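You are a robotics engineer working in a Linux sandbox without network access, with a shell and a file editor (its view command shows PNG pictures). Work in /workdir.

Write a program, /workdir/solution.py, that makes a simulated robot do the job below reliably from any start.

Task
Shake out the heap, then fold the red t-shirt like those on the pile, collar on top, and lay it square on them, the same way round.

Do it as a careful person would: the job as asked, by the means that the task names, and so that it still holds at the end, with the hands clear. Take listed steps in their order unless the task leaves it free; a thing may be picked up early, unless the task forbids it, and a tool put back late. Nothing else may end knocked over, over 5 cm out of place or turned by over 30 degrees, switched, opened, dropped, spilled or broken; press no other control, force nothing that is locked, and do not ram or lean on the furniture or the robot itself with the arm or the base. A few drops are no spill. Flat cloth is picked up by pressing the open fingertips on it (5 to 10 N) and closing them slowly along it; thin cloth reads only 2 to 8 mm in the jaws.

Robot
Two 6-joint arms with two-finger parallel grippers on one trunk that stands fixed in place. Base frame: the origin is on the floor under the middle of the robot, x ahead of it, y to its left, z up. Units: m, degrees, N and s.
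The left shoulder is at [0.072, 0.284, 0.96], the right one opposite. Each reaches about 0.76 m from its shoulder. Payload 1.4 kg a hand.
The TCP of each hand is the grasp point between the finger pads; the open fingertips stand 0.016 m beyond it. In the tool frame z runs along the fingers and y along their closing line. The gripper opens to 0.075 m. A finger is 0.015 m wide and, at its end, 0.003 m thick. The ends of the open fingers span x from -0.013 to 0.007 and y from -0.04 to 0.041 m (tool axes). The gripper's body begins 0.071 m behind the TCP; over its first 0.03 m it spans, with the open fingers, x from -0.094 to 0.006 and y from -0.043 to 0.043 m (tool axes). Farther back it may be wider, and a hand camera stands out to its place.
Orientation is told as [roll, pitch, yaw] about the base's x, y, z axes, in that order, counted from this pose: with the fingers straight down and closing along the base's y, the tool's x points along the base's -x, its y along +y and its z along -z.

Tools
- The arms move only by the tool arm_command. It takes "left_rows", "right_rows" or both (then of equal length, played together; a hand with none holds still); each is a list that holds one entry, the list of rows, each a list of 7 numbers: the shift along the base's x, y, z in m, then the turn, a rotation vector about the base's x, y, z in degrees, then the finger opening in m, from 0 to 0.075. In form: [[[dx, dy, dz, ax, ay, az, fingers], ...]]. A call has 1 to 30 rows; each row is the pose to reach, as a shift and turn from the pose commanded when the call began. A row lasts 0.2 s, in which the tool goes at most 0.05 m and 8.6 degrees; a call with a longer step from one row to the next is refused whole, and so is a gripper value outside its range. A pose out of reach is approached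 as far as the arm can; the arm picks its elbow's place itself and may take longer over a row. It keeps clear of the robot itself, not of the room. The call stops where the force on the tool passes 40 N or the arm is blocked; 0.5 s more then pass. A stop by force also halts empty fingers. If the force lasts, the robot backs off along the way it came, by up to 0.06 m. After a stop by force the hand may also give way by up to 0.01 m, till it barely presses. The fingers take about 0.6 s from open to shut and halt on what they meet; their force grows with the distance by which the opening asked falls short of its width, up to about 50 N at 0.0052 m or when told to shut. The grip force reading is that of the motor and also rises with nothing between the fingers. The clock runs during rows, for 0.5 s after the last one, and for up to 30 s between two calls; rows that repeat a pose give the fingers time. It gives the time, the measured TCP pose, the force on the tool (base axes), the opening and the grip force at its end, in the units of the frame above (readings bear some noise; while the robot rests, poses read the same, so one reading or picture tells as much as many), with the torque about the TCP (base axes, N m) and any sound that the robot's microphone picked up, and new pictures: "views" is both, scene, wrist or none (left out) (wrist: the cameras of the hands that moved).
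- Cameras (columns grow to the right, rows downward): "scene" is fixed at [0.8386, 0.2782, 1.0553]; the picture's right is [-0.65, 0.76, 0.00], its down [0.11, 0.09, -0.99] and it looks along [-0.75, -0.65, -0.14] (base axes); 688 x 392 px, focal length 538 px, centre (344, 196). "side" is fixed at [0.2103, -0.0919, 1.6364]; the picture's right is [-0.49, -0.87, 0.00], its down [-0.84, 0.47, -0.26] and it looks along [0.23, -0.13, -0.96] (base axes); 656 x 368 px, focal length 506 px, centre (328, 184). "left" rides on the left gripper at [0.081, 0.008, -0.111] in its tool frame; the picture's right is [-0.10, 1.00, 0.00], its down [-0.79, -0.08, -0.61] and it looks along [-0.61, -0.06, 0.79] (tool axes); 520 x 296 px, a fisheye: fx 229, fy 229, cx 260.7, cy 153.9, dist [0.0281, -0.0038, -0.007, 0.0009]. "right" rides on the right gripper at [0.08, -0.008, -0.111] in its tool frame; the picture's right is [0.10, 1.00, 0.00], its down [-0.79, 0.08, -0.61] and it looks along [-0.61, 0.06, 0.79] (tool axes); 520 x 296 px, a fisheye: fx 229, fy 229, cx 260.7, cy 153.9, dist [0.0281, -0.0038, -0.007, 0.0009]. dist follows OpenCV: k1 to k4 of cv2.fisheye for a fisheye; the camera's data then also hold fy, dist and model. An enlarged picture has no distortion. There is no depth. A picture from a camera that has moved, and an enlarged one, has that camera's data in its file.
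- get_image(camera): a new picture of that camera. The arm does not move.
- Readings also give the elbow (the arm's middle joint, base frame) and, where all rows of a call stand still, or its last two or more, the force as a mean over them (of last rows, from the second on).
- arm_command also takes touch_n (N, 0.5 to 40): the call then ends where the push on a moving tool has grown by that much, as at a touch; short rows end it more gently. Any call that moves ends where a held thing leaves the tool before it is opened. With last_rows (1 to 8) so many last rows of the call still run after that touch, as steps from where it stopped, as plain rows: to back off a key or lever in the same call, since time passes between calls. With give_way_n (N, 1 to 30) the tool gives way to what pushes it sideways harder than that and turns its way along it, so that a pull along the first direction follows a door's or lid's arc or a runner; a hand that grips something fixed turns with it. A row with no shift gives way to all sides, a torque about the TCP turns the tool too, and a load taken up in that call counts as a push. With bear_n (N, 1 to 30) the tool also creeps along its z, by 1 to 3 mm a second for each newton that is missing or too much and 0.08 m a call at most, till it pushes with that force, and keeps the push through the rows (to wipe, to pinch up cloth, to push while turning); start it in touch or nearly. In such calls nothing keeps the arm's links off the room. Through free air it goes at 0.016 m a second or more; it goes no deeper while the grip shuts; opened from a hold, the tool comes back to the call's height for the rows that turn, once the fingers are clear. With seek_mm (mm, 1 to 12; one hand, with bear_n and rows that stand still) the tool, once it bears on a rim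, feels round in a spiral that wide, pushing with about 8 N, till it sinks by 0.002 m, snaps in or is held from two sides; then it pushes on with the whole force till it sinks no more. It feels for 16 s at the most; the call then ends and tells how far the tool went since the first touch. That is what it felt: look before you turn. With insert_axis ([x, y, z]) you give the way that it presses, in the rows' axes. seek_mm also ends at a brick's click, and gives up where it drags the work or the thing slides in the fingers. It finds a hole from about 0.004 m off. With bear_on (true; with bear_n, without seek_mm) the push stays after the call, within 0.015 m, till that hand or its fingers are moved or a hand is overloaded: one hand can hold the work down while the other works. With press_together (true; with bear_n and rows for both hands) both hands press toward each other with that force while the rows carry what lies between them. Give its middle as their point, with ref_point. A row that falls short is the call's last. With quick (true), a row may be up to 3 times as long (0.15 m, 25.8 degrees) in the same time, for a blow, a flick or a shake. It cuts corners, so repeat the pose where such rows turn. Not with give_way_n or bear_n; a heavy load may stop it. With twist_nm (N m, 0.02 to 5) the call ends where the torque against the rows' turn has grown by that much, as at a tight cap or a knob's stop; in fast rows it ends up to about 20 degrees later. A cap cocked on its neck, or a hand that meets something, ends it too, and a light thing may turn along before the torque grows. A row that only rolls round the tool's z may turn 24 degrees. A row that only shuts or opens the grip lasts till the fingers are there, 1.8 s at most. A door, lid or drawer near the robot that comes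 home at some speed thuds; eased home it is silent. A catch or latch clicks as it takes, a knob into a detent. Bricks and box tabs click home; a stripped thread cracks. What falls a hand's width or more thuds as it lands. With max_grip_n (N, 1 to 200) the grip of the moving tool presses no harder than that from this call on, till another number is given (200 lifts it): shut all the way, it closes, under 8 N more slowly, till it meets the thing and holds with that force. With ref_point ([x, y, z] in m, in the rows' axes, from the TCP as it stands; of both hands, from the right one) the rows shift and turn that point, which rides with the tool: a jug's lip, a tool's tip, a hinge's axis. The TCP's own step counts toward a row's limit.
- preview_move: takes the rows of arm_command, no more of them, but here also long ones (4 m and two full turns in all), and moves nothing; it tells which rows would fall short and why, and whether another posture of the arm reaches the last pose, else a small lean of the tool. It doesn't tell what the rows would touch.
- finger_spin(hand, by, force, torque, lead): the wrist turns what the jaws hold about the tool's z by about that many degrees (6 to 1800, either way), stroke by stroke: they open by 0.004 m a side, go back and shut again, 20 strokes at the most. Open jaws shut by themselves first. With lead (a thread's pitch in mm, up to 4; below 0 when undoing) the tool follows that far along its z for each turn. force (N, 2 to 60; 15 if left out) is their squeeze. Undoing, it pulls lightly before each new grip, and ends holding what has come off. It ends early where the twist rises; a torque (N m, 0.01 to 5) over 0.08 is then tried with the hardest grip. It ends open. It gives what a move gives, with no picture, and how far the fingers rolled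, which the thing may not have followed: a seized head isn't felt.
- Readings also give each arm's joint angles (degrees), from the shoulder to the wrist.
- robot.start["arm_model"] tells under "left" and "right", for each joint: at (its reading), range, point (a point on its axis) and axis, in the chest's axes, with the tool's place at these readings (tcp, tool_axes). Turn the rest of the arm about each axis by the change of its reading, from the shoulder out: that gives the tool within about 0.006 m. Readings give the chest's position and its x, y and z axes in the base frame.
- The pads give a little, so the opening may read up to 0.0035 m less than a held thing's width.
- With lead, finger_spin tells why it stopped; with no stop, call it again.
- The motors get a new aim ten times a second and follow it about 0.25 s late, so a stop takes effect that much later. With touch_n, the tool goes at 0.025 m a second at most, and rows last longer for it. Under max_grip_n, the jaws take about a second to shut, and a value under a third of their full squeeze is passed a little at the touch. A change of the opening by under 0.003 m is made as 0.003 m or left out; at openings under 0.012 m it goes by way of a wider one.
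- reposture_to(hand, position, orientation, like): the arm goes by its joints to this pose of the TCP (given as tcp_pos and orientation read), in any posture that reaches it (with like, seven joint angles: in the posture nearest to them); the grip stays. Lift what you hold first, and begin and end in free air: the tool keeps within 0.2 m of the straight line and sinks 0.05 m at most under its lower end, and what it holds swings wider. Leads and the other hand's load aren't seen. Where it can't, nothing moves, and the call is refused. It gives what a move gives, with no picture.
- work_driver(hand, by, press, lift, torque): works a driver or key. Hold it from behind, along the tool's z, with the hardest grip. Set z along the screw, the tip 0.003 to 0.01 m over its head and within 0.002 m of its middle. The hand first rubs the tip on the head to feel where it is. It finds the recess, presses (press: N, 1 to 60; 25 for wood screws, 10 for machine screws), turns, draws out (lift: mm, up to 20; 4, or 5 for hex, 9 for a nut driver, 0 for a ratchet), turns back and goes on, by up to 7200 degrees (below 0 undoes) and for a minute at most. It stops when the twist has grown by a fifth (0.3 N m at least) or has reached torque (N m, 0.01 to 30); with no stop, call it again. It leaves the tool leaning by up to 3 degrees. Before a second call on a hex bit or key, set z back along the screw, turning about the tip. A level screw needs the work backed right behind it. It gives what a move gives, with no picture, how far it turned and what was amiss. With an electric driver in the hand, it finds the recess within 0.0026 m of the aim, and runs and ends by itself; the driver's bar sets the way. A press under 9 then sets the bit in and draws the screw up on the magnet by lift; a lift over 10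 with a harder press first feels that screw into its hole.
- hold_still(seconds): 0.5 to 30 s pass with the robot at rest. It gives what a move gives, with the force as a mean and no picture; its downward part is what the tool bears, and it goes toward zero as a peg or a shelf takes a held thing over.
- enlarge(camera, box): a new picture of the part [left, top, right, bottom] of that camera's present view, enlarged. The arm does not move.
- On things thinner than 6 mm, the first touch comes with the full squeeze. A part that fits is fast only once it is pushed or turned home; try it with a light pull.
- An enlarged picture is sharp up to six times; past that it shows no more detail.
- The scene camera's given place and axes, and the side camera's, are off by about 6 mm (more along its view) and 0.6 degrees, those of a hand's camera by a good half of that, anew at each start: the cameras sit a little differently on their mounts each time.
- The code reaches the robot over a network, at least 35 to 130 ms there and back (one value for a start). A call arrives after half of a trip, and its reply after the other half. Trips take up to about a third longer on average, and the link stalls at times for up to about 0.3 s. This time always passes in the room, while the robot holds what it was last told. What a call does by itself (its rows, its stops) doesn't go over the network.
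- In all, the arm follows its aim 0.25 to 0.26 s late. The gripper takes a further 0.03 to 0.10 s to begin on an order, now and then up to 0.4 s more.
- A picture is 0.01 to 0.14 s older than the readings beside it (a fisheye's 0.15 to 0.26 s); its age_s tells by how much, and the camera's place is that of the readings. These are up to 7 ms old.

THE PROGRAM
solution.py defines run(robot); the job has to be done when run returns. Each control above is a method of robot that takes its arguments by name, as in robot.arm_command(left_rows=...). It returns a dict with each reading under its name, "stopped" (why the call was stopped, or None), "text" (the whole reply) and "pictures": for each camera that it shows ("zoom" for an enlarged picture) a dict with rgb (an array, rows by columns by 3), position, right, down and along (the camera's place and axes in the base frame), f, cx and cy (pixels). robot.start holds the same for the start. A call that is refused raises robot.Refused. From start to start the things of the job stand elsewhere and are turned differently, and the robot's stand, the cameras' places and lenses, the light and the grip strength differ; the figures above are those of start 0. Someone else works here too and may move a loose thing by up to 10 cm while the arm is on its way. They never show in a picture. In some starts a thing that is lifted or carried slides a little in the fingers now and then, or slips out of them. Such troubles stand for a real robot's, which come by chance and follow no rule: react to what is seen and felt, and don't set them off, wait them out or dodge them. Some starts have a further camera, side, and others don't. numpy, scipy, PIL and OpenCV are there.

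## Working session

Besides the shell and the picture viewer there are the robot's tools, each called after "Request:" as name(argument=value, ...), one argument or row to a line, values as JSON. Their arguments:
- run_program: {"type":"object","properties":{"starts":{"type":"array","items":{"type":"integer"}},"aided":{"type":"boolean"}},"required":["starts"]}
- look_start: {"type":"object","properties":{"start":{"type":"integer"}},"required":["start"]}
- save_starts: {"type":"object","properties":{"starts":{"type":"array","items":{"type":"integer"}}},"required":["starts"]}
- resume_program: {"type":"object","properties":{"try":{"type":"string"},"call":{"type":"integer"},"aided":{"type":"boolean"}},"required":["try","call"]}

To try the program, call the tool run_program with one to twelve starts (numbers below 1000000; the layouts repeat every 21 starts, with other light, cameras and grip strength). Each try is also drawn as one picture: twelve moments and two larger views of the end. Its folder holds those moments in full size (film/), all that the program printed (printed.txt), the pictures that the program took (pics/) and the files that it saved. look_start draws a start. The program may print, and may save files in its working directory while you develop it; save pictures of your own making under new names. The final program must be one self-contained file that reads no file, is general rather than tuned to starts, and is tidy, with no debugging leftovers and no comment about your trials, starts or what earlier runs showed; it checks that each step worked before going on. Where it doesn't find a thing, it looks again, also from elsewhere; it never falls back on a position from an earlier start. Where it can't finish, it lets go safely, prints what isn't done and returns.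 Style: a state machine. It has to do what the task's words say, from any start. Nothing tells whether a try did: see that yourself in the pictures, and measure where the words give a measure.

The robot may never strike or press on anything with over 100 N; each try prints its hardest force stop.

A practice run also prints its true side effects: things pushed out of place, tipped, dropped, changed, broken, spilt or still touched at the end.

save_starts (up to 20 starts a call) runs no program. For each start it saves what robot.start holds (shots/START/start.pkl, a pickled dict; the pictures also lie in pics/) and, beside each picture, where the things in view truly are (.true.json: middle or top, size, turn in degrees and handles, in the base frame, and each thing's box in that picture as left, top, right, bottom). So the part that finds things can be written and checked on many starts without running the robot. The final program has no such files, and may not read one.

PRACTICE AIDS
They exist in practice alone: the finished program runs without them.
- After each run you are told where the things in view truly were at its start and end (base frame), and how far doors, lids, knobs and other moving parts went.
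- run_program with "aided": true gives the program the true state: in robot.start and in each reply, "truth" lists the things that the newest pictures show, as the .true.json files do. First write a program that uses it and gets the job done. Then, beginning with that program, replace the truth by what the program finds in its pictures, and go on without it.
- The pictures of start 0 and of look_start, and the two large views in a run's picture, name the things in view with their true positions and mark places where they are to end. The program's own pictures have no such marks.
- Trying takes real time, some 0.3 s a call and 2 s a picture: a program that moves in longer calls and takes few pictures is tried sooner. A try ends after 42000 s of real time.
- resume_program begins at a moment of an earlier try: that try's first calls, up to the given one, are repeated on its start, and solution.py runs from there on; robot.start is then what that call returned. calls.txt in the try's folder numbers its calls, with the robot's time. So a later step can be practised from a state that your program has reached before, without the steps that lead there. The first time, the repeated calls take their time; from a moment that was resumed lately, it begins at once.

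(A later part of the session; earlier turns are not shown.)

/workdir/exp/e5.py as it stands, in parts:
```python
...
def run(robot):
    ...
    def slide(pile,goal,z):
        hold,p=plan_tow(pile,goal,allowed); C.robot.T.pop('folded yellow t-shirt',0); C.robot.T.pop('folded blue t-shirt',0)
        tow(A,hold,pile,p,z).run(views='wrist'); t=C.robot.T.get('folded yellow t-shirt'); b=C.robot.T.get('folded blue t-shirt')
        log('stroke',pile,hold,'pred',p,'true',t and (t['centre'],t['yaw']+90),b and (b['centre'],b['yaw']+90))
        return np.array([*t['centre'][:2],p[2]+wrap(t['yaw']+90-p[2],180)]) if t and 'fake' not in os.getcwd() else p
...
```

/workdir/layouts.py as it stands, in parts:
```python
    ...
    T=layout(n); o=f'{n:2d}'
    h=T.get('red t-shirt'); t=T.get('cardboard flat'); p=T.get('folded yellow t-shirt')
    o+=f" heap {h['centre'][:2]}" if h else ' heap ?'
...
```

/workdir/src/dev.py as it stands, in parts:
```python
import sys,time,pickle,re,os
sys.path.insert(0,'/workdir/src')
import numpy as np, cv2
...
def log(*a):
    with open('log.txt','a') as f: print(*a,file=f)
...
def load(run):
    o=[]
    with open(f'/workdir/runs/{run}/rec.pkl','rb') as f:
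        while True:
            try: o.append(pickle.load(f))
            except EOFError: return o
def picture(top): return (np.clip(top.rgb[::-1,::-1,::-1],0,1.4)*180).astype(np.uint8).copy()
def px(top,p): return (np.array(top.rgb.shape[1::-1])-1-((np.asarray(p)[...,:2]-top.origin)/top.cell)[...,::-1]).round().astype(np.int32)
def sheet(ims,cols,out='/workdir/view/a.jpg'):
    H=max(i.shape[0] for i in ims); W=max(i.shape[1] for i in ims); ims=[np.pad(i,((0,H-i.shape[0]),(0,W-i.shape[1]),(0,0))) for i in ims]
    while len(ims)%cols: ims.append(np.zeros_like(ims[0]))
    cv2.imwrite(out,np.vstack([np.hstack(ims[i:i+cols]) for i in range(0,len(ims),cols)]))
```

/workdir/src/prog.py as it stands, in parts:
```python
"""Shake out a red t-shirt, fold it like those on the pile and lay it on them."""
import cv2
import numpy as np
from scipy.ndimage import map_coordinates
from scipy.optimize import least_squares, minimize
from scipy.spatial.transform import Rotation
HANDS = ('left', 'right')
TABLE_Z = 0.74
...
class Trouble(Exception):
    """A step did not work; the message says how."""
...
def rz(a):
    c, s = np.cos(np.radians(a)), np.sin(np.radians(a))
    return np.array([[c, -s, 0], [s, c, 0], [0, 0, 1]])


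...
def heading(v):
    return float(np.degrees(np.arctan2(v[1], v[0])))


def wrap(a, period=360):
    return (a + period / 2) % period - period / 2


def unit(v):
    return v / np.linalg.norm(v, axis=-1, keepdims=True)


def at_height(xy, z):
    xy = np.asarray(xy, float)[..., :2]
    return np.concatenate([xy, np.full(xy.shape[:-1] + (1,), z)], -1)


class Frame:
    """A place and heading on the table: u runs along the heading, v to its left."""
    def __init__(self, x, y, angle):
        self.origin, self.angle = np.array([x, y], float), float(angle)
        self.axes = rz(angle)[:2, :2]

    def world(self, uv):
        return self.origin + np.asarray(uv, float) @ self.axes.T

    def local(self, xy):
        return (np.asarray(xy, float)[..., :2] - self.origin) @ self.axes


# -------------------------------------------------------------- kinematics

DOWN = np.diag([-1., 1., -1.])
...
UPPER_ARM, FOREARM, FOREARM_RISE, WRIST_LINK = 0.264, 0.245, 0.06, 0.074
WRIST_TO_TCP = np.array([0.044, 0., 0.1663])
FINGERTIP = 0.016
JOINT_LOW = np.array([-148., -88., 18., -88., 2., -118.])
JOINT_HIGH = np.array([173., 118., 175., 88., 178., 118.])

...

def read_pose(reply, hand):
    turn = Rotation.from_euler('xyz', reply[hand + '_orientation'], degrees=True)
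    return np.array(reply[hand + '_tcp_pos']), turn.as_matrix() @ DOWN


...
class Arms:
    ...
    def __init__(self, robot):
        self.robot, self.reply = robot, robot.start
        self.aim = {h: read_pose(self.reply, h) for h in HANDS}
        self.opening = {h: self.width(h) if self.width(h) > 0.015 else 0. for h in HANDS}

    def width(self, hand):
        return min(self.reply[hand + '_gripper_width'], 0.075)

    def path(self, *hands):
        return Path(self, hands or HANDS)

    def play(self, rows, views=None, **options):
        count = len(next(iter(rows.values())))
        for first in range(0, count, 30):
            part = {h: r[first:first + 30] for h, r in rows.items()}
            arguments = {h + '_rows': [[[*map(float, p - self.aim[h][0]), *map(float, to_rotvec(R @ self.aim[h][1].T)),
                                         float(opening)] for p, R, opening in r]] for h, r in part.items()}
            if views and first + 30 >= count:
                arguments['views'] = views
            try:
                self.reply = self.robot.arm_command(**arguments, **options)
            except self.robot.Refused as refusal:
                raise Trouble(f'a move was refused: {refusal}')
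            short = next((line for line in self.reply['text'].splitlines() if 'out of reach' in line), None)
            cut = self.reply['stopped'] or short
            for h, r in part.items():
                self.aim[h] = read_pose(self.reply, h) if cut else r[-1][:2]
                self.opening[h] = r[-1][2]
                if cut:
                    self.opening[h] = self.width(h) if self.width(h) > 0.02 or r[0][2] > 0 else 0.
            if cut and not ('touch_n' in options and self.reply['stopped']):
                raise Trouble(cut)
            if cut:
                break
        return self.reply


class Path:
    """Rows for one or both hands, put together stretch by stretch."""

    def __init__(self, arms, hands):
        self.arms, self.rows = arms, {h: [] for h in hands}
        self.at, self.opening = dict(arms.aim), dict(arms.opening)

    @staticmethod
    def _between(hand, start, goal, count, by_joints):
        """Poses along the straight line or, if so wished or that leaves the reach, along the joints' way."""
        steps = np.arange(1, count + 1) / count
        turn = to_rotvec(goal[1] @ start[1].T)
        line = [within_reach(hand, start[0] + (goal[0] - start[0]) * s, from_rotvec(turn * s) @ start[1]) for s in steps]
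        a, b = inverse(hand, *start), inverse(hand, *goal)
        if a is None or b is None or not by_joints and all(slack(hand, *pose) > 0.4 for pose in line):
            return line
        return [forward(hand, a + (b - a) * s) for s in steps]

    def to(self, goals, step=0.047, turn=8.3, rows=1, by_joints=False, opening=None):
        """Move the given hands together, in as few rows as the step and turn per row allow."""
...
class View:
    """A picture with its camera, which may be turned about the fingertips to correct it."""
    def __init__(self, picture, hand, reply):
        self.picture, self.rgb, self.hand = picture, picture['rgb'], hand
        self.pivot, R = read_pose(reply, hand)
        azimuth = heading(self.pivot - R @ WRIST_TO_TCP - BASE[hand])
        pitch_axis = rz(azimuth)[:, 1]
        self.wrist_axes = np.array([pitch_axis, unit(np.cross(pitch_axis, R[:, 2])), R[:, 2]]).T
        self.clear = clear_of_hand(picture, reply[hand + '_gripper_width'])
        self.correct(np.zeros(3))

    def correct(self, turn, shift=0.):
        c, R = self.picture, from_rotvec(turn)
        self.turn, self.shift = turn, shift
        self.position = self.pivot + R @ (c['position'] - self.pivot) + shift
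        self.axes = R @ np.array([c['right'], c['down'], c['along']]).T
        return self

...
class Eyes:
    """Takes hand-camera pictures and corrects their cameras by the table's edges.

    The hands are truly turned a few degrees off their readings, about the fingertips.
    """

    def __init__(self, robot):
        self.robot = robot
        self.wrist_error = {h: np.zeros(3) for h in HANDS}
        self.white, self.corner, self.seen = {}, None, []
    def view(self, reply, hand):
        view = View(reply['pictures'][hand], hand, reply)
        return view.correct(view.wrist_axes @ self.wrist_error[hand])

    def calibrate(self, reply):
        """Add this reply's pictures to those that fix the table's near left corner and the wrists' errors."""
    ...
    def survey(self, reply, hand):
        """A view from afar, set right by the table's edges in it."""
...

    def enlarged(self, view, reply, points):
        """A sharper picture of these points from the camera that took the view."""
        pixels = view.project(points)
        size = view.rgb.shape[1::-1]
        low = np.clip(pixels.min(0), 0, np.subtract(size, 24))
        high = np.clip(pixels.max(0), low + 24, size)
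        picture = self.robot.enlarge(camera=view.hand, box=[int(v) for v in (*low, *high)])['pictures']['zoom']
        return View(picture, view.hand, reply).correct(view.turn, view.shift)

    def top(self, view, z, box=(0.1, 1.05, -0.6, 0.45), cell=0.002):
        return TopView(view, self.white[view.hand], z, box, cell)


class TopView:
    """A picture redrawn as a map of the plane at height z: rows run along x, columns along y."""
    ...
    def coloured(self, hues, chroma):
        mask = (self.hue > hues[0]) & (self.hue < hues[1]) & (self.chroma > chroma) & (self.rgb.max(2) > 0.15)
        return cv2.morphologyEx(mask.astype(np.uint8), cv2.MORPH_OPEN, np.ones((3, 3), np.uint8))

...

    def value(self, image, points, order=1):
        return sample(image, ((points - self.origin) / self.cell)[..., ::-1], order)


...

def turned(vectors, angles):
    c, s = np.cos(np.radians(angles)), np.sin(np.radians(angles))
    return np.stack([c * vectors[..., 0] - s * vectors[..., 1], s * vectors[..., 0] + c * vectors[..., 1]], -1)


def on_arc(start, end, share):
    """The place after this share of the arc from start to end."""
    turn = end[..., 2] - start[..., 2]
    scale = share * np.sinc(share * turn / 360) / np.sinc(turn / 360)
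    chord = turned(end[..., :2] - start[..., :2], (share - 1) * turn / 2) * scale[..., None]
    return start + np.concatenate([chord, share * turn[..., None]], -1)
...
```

```bash
cd /workdir && cp -r src /tmp/src_old && python3 - <<'E'
import re
p=open('src/p1_geom.py').read()
p=p.replace('''def at_height(xy, z):''','''def turned(vectors, angles):
    c, s = np.cos(np.radians(angles)), np.sin(np.radians(angles))
    return np.stack([c * vectors[..., 0] - s * vectors[..., 1], s * vectors[..., 0] + c * vectors[..., 1]], -1)


def towards(angle):
    return turned(np.array([1., 0.]), angle)


def at_height(xy, z):''')
p=p.replace("return float(np.degrees(np.arctan2(v[1], v[0])))","return np.degrees(np.arctan2(v[..., 1], v[..., 0]))")
p=p.replace('''        self.axes = rz(angle)[:2, :2]
''','''        self.axes, self.place = rz(angle)[:2, :2], np.array([x, y, angle], float)
''')
p=p.replace('''        return (np.asarray(xy, float)[..., :2] - self.origin) @ self.axes
''','''        return (np.asarray(xy, float)[..., :2] - self.origin) @ self.axes

    def moved(self, uv, turn=0.):
        return Frame(*self.world(uv), self.angle + turn)
''')
p=p.replace("import cv2\n","from collections import Counter\n\nimport cv2\n").replace("import least_squares, minimize","import least_squares")
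p=p.replace('''WRIST_TO_TCP = np.array([0.044, 0., 0.1663])
''','''WRIST_TO_TCP = np.array([0.044, 0., 0.1663])
TCP_TO_CAMERA = np.array([0.081, 0., -0.111])
TRUNK_FRONT = 0.165
''')
p=p.replace('''def read_pose(''','''def clear_of_trunk(p, R):
    """Whether the hand's camera and wrist stay in front of the trunk."""
    return min((p + R @ TCP_TO_CAMERA)[0] - 0.02, (p - R @ WRIST_TO_TCP)[0] - 0.03) > TRUNK_FRONT


def read_pose(''')
open('src/p1_geom.py','w').write(p)
p=open('src/p2_arms.py').read()
a=p.index("            short = next("); b=p.index("        return self.reply\n\n\nclass Path")
p=p[:a]+'''            short = next((line for line in self.reply['text'].splitlines() if 'out of reach' in line), None)
            cut = self.reply['stopped'] or short
            if 'touch_n' in options and cut and "row's line" in cut:
                self.aim.update({h: self._reached(h, r[-1][0]) for h, r in part.items()})
                break
            for h, r in part.items():
                self.aim[h] = read_pose(self.reply, h) if cut else r[-1][:2]
                self.opening[h] = r[-1][2] if not cut else self.width(h) if self.width(h) > 0.015 else 0.
            if cut:
                self.in_step &= not short
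                raise Trouble(cut)
'''+p[b:]
p=p.replace('''        return self.reply


class Path''','''        return self.reply

    def _reached(self, hand, goal):
        """The commanded pose after a touch has ended a straight move to the goal."""
        start, R = self.aim[hand]
        way = unit(goal - start)
        return start + way * (way @ (read_pose(self.reply, hand)[0] - start)), R

    def get_in_step(self):
        """After a move fell short, the commanded poses are known only roughly: set them anew."""
        if not self.in_step:
            for hand, (p, R) in self.aim.items():
                angles = Rotation.from_matrix(R @ DOWN).as_euler('xyz', degrees=True)
                try:
                    self.reply = self.robot.reposture_to(hand=hand, position=p.tolist(), orientation=angles.tolist(),
                                                         like=self.reply[hand + '_joint angles'])
                except self.robot.Refused:
                    self.aim[hand] = read_pose(self.reply, hand)
            self.in_step = True


class Path''')
p=p.replace('''else 0. for h in HANDS}

    def width''','''else 0. for h in HANDS}
        self.in_step = True

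    def width''')
p=p.replace('''    def path(self''','''    def holds(self, hand):
        return self.opening[hand] == 0 and self.width(hand) > 0.0008

    def path(self''')
open('src/p2_arms.py','w').write(p)
E
cat > src/p4_things.py <<'E'


# ---------------------------------------------------------- tray and pile

RED = (-15, 30), 0.33
CARDBOARD = (34, 63), 0.17
TRAY_HEIGHT = 0.055
PILE_HEIGHT, SHIRT_HEIGHT = 0.042, 0.02
PILE_TOP = TABLE_Z + PILE_HEIGHT


class Box(Frame):
    """A rectangle on the table; `half` holds half its length (along u) and half its width."""

    def __init__(self, x, y, angle, half):
        super().__init__(x, y, angle)
        self.half = np.array(half, float)

    def corners(self):
        return self.world(self.half * [(-1, -1), (1, -1), (1, 1), (-1, 1)])

    def turned_to(self, angle):
        """The same rectangle, described by the one of its four headings nearest to angle."""
        quarters = int(np.round(wrap(angle - self.angle) / 90))
        return Box(*self.origin, wrap(self.angle + 90 * quarters), self.half[::-1] if quarters % 2 else self.half)

    def lengthwise(self, angle):
        """The same rectangle, headed along its longer side and within a right angle of angle."""
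        longer = self.angle + (90 if self.half[1] > self.half[0] else 0)
        return self.turned_to(angle + wrap(longer - angle, 180))

    def gap(self, places, half):
        """The clearance to rectangles of this half size at these places (rows of x, y, angle)."""
        offset, angle = self.local(places[..., :2]), places[..., 2] - self.angle
        c, s = abs(np.cos(np.radians(angle)))[..., None], abs(np.sin(np.radians(angle)))[..., None]
        along_own = abs(offset) - self.half - c * half - s * half[::-1]
        along_theirs = abs(turned(offset, -angle)) - half - c * self.half - s * self.half[::-1]
        return np.maximum(along_own, along_theirs).max(-1)


def outside(polygon, points):
    """Signed distance of points from a convex, anticlockwise polygon."""
    normals = unit(np.roll(polygon, -1, 0) - polygon)[:, ::-1] * [1, -1]
    return ((points[:, None] - polygon) * normals).sum(-1).max(1)


def fit_box(top, mask, depth, tolerance):
    """The upright box, with its top in the map's plane, that has the mask's outline; None if there is none."""
    outline, area = top.outline(cv2.morphologyEx(mask, cv2.MORPH_CLOSE, np.ones((5, 5), np.uint8)))
    if area < 0.02:
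        return None
    (x, y), size, angle = cv2.minAreaRect(outline.astype(np.float32))
    seen = top.in_sight(outline)
    if seen.mean() < 0.85:
        return None
    eye = top.view.position
    shrink = (eye[2] - top.z) / (eye[2] - top.z + depth)

    def errors(p):
        rim = Box(*p[:3], p[3:]).corners()
        hull = np.vstack([rim, eye[:2] + (rim - eye[:2]) * shrink])
        return outside(hull[cv2.convexHull(hull.astype(np.float32), returnPoints=False)[:, 0]], outline[seen][::2])

    fit = least_squares(errors, [x, y, angle, size[0] / 2, size[1] / 2], loss='cauchy', f_scale=0.003,
                        x_scale=[1, 1, 400, 1, 1])
    return Box(*fit.x[:3], fit.x[3:]) if np.percentile(abs(fit.fun), 70) < tolerance and min(fit.x[3:]) > 0.06 else None


def find_tray(eyes, view):
    top = eyes.top(view, TABLE_Z + TRAY_HEIGHT)
    return fit_box(top, top.coloured(*CARDBOARD), TRAY_HEIGHT, 0.005)


def pile_mask(top):
    """Cloth that is neither red nor the colour of cardboard."""
    return top.coloured((65, 181), 0.25) | top.coloured((-181, -60), 0.2)


def find_pile(eyes, view):
    top = eyes.top(view, PILE_TOP - 0.005)
    return fit_box(top, pile_mask(top), PILE_HEIGHT - 0.01, 0.008)


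def find_stack(eyes, view):
    """The pile with the red shirt on it."""
    top = eyes.top(view, PILE_TOP + SHIRT_HEIGHT / 2)
    return fit_box(top, pile_mask(top) | top.coloured(*RED), PILE_HEIGHT + SHIRT_HEIGHT / 2 - 0.005, 0.012)


def find_parcel(eyes, view, z):
    """The folded red shirt, where it lies at height z."""
    top = eyes.top(view, z + SHIRT_HEIGHT * 0.7)
    return fit_box(top, top.coloured(*RED), SHIRT_HEIGHT / 2, 0.012)


def neckline(eyes, view, neck, z):
    """How clearly the round seam of a collar's front stands out from the cloth's grain.

    The frame `neck` lies in the middle of the shirt's upper edge and heads away from its body.
    """
    zoom = eyes.enlarged(view, at_height(neck.world([(0.01, -0.08), (0.01, 0.08), (-0.11, -0.08), (-0.11, 0.08)]), z))
    x, y = neck.origin
    top = eyes.top(zoom, z, (x - 0.15, x + 0.15, y - 0.15, y + 0.15), 0.0005)
    shade = np.log(top.rgb.mean(2)).astype(np.float32)
    seams = cv2.GaussianBlur(shade, (0, 0), 7) - cv2.GaussianBlur(shade, (0, 0), 2)
    u, v, radius = (a[..., None] for a in np.mgrid[-0.085:-0.045:0.001, -0.014:0.0141:0.002, 0.045:0.066:0.005])
    around = np.radians(np.linspace(-55, 55, 60))

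    def darkness(bend):
        rise = 1 - np.cos(around)
        arcs = np.stack([u + radius * (rise if bend > 0 else rise.max() - rise), v + radius * np.sin(around)], -1)
        return np.percentile(top.value(seams, neck.world(arcs)), 35, axis=-1)

    like_a_collar, the_other_way = darkness(1), darkness(-1)
    return (like_a_collar.max() - the_other_way.mean()) / the_other_way.std()
E
python3 - <<'E'
p=open('/workdir/src/p3_cam.py').read()
p=p.replace("self.picture, self.rgb, self.hand = picture, picture['rgb'], hand","self.picture, self.rgb, self.hand, self.reply = picture, picture['rgb'], hand, reply")
p=p.replace("def enlarged(self, view, reply, points):","def enlarged(self, view, points):").replace("View(picture, view.hand, reply).correct(view.turn","View(picture, view.hand, view.reply).correct(view.turn")
p=p.replace('''    def top(self, view, z, box=(0.1, 1.05, -0.6, 0.45), cell=0.002):
        return TopView(view, self.white[view.hand], z, box, cell)''','''    def top(self, view, z, box=None, cell=0.002):
        near, left = self.corner
        return TopView(view, self.white[view.hand], z, box or (near - 0.08, near + 0.78, left - 1.38, left + 0.04), cell)''')
p=p.replace("return cv2.morphologyEx(mask.astype(np.uint8), cv2.MORPH_OPEN","return cv2.morphologyEx((mask & self.clear).astype(np.uint8), cv2.MORPH_OPEN")
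p=p.replace('''    def value(self''','''    def in_sight(self, points):
        """Which of the points lie well within what the camera sees."""
        return self.value(cv2.erode(self.clear.astype(np.uint8), np.ones((5, 5))), points, 0) > 0

    def value(self''')
open('/workdir/src/p3_cam.py','w').write(p)
E
git status >/dev/null 2>&1; mv src/p6_pile.py /tmp/p6_old.py; mv src/p5_moves.py src/p6_moves.py
cat > src/p5_shirt.py <<'E'


# ------------------------------------------------------ the shirt's shape
#
# The shirt's frame lies in the middle of its hem and heads for its collar.

HALF_WIDTH, LENGTH, ARMPIT = 0.16, 0.425, 0.26
CLOTH_Z = TABLE_Z + 0.006


class Cloth:
    """The outline of the red cloth on the table."""

    def __init__(self, top):
        self.top = top
        self.outline, self.area = top.outline(top.coloured(*RED))
        mask = np.zeros(top.clear.shape, np.uint8)
        if self.area:
            cv2.fillPoly(mask, [np.round((self.outline - top.origin) / top.cell)[:, ::-1].astype(np.int32)], 1)
        self.points = top.points[mask > 0]
        inner, outer = (cv2.distanceTransform(m, cv2.DIST_L2, 5) for m in (mask, 1 - mask))
        self._depth = (inner - outer) * top.cell

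    def depth(self, points):
        """How far inside the outline the points lie; negative outside."""
        return self.top.value(self._depth + 1, points) - 1

    def tip(self, direction, near=None, within=0.06):
        """The outline's outermost point in this direction, if so wished of those near a point."""
        ahead = self.outline @ towards(direction)
        if near is not None:
            ahead = ahead - 2 * np.maximum(np.linalg.norm(self.outline - near, axis=1) - within, 0)
        return self.outline[ahead.argmax()]

    def inside(self, tip, inset):
        """The point that lies this far into the cloth from a tip."""
        return tip + inset * unit(self.points[np.linalg.norm(self.points - tip, axis=1) < 0.035].mean(0) - tip)

    def tips(self):
        return np.unique([self.tip(direction) for direction in range(0, 360, 10)], axis=0)

    def far_ends(self):
        """Pairs of tips, those that lie farthest apart first."""
        tips = self.tips()
        return sorted(((a, b) for i, a in enumerate(tips) for b in tips[:i]), key=lambda ends: -np.linalg.norm(ends[0] - ends[1]))

    def hem(self):
        """The two tips that are most like the ends of a hem between two straight sides, and how like (0 to 1)."""
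        best = None, 0.
        for a, b in self.far_ends():
            if 1.5 * HALF_WIDTH < np.linalg.norm(b - a) < 2.15 * HALF_WIDTH:
                up = unit(turned(b - a, 90))
                up *= np.sign(up @ (self.points.mean(0) - a))
                edges = np.vstack([np.linspace(a, b, 20), np.linspace(a, a + 0.16 * up, 12), np.linspace(b, b + 0.16 * up, 12)])
                likeness = np.exp(-(self.depth(edges) / 0.015) ** 2).mean()
                best = max(best, ((a, b), likeness), key=lambda pair: pair[1])
        return best

    def body(self, guess, half):
        """The frame and half width that fit the hem and the sides below the sleeves."""
        points = self.outline[guess.local(self.outline)[:, 0] < ARMPIT - 0.04]
        if len(points) < 50:
            raise Trouble('the shirt is not where it was laid')

        def errors(x):
            u, v = Frame(*x[:3]).local(points).T
            return np.maximum(-u, abs(v) - x[3])

        x = least_squares(errors, [*guess.place, half], loss='cauchy', f_scale=0.004, x_scale=[1, 1, 300, 1]).x
        return Frame(*x[:3]), x[3]

    def neck(self, frame):
        """The middle of the collar's edge, between its two tips, as a frame that heads like the shirt's."""
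        ends = [self.tip(frame.angle + 15 * s, frame.world([LENGTH + 0.01, 0.052 * s]), 0.03) for s in (1, -1)]
        return Frame(*np.mean(ends, 0), frame.angle).moved([-0.012, 0])

    def extent(self, frame, side, low, high):
        """How far the cloth reaches to this side (1 left, -1 right) between two levels above the hem."""
        u, v = frame.local(self.outline).T
        return np.max(side * v[(u > low) & (u < high)], initial=-1.)

    def sleeve_hold(self, frame, side):
        u, v = frame.local(self.points).T
        outer = (u > ARMPIT - 0.04) & (side * v > self.extent(frame, side, ARMPIT - 0.04, LENGTH) - 0.026)
        return np.array([u[outer].mean(), side * v[outer].mean()])

    def hem_corner(self, frame, side):
        """Where the hem and a side meet, in the shirt's frame and mirrored to its left."""
        u, v = frame.local(self.outline).T
        v = side * v
        close = (u < 0.1) & (v > HALF_WIDTH - 0.06)
        if close.sum() < 20:
            raise Trouble('a corner of the hem is not to be seen')
        return np.array([np.percentile(u[close], 10), np.percentile(v[close & (u < u[close].min() + 0.05)], 85)])

    def flaw_of_side(self, frame, side):
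        """What keeps this side from lying spread out, or None."""
        if self.extent(frame, side, ARMPIT - 0.03, LENGTH) < HALF_WIDTH + 0.025:
            return 'a sleeve is turned in'
        if self.depth(frame.world([LENGTH - 0.05, side * 0.11])) < 0:
            return 'a shoulder is turned in'
        edge = frame.world([(u, side * HALF_WIDTH) for u in np.arange(0.04, 0.21, 0.02)])
        if self.depth(edge).min() < -0.02 or self.depth(frame.world([0, side * HALF_WIDTH])) < -0.035:
            return 'a side is turned in'

    def flaw(self, frame, half):
        """What keeps the shirt from lying spread out, or None."""
        u, v = frame.local(self.neck(frame).origin)
        if half < HALF_WIDTH - 0.009 or u < LENGTH - 0.018:
            return 'it lies in creases'
        if abs(v) > 0.018:
            return 'it lies askew'
        return self.flaw_of_side(frame, 1) or self.flaw_of_side(frame, -1)


def find_cloth(eyes, view):
    cloth = Cloth(eyes.top(view, CLOTH_Z))
    return cloth if cloth.area > 0.008 else None
E
python3 build.py; cat > /tmp/t6.py <<'E'
import sys,glob; sys.path.insert(0,'/workdir/src'); sys.path.insert(0,'/workdir')
from dev import *
from prog import *
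ims=[]
for s in [0,1,2,3,5,6,7,8,9,12,13,14]:
    L=load(f'008_start{s}'); E=Eyes(None); E.calibrate(L[0][3]); E.calibrate(L[1][3]); E.calibrate(L[2][3])
    r=[x[3] for x in L if 'right' in x[3].get('pictures',{})][-1]
    v=E.survey(r,'right'); t=time.time(); c=find_cloth(E,v); pair,lk=c.hem(); t=time.time()-t
    top=E.top(v,.75,(.2,.8,-.36,.24),.002); a=picture(top)
    if pair is not None:
        for p in pair: cv2.circle(a,tuple(map(int,px(top,c.inside(p,.014)))),4,(255,0,0),1)
    for p in c.far_ends()[0]: cv2.circle(a,tuple(map(int,px(top,p))),3,(0,255,0),1)
    cv2.putText(a,f"{s} {lk:.2f} {t:.2f}s",(5,15),0,.5,(0,0,0)); ims.append(a)
    T={t['name']:t for x in L[:4] for t in x[3].get('truth',[])}
    v=E.survey(L[1][3],'right'); p=find_pile(E,v); y=T.get('folded yellow t-shirt'); b=T.get('folded blue t-shirt')
    if p: p=p.lengthwise(0); print(s,'pile',p.place,p.half*2,y and Frame(*y['centre'][:2],y['yaw']+90).local(p.origin),y and round(p.angle-y['yaw']-90,1),end=' ')
    else: print(s,'no pile',end=' ')
    v=E.survey(L[2][3],'left'); tr=find_tray(E,v); y=T['cardboard flat']; print('tray',tr and (tr.origin-y['centre'][:2],round(wrap(tr.angle-y['yaw'],90),1),tr.half*2))
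sheet(ims,6)
E
rm -f view/a.jpg; python3 /tmp/t6.py
```

```text
0 pile [ 0.456 -0.663  2.866] [0.206 0.173] None None tray (array([ 0.   , -0.008]), 0.2, array([0.263, 0.201]))
1 pile [ 0.463 -0.754 22.219] [0.207 0.168] None None tray (array([ 0.002, -0.003]), 0.7, array([0.197, 0.257]))
2 no pile tray (array([-0.   , -0.005]), 0.2, array([0.256, 0.196]))
3 pile [ 0.558 -0.802 28.396] [0.204 0.161] None None tray (array([0.001, 0.006]), 0.0, array([0.19 , 0.247]))
5 pile [ 0.503 -0.778 28.971] [0.208 0.167] None None tray (array([-0.003, -0.   ]), -0.0, array([0.191, 0.25 ]))
6 pile [ 0.515 -0.77  18.726] [0.205 0.164] None None tray (array([-0.006,  0.005]), -0.1, array([0.192, 0.249]))
7 pile [  0.459  -0.761 -10.242] [0.206 0.17 ] None None tray (array([ 0.003, -0.005]), -0.7, array([0.26, 0.2 ]))
8 pile [  0.396  -0.65  -18.528] [0.203 0.17 ] [-0.005  0.001] 1.5 tray (array([0.005, 0.001]), 0.4, array([0.198, 0.258]))
9 pile [  0.616  -0.708 -22.966] [0.211 0.175] None None tray (array([-0.   , -0.007]), -0.2, array([0.196, 0.256]))
12 pile [ 0.44  -0.688 23.189] [0.213 0.177] [-0.008 -0.027] 1.2 tray (array([-0.001, -0.003]), 0.1, array([0.252, 0.193]))
13 pile [ 0.572 -0.632 20.615] [0.204 0.172] None None tray (array([-0.002, -0.004]), 0.8, array([0.25, 0.19]))
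14 pile [  0.444  -0.728 -13.819] [0.205 0.171] [-0.008 -0.012] 1.2 tray (array([ 0.003, -0.023]), -0.0, array([0.265, 0.204]))
```

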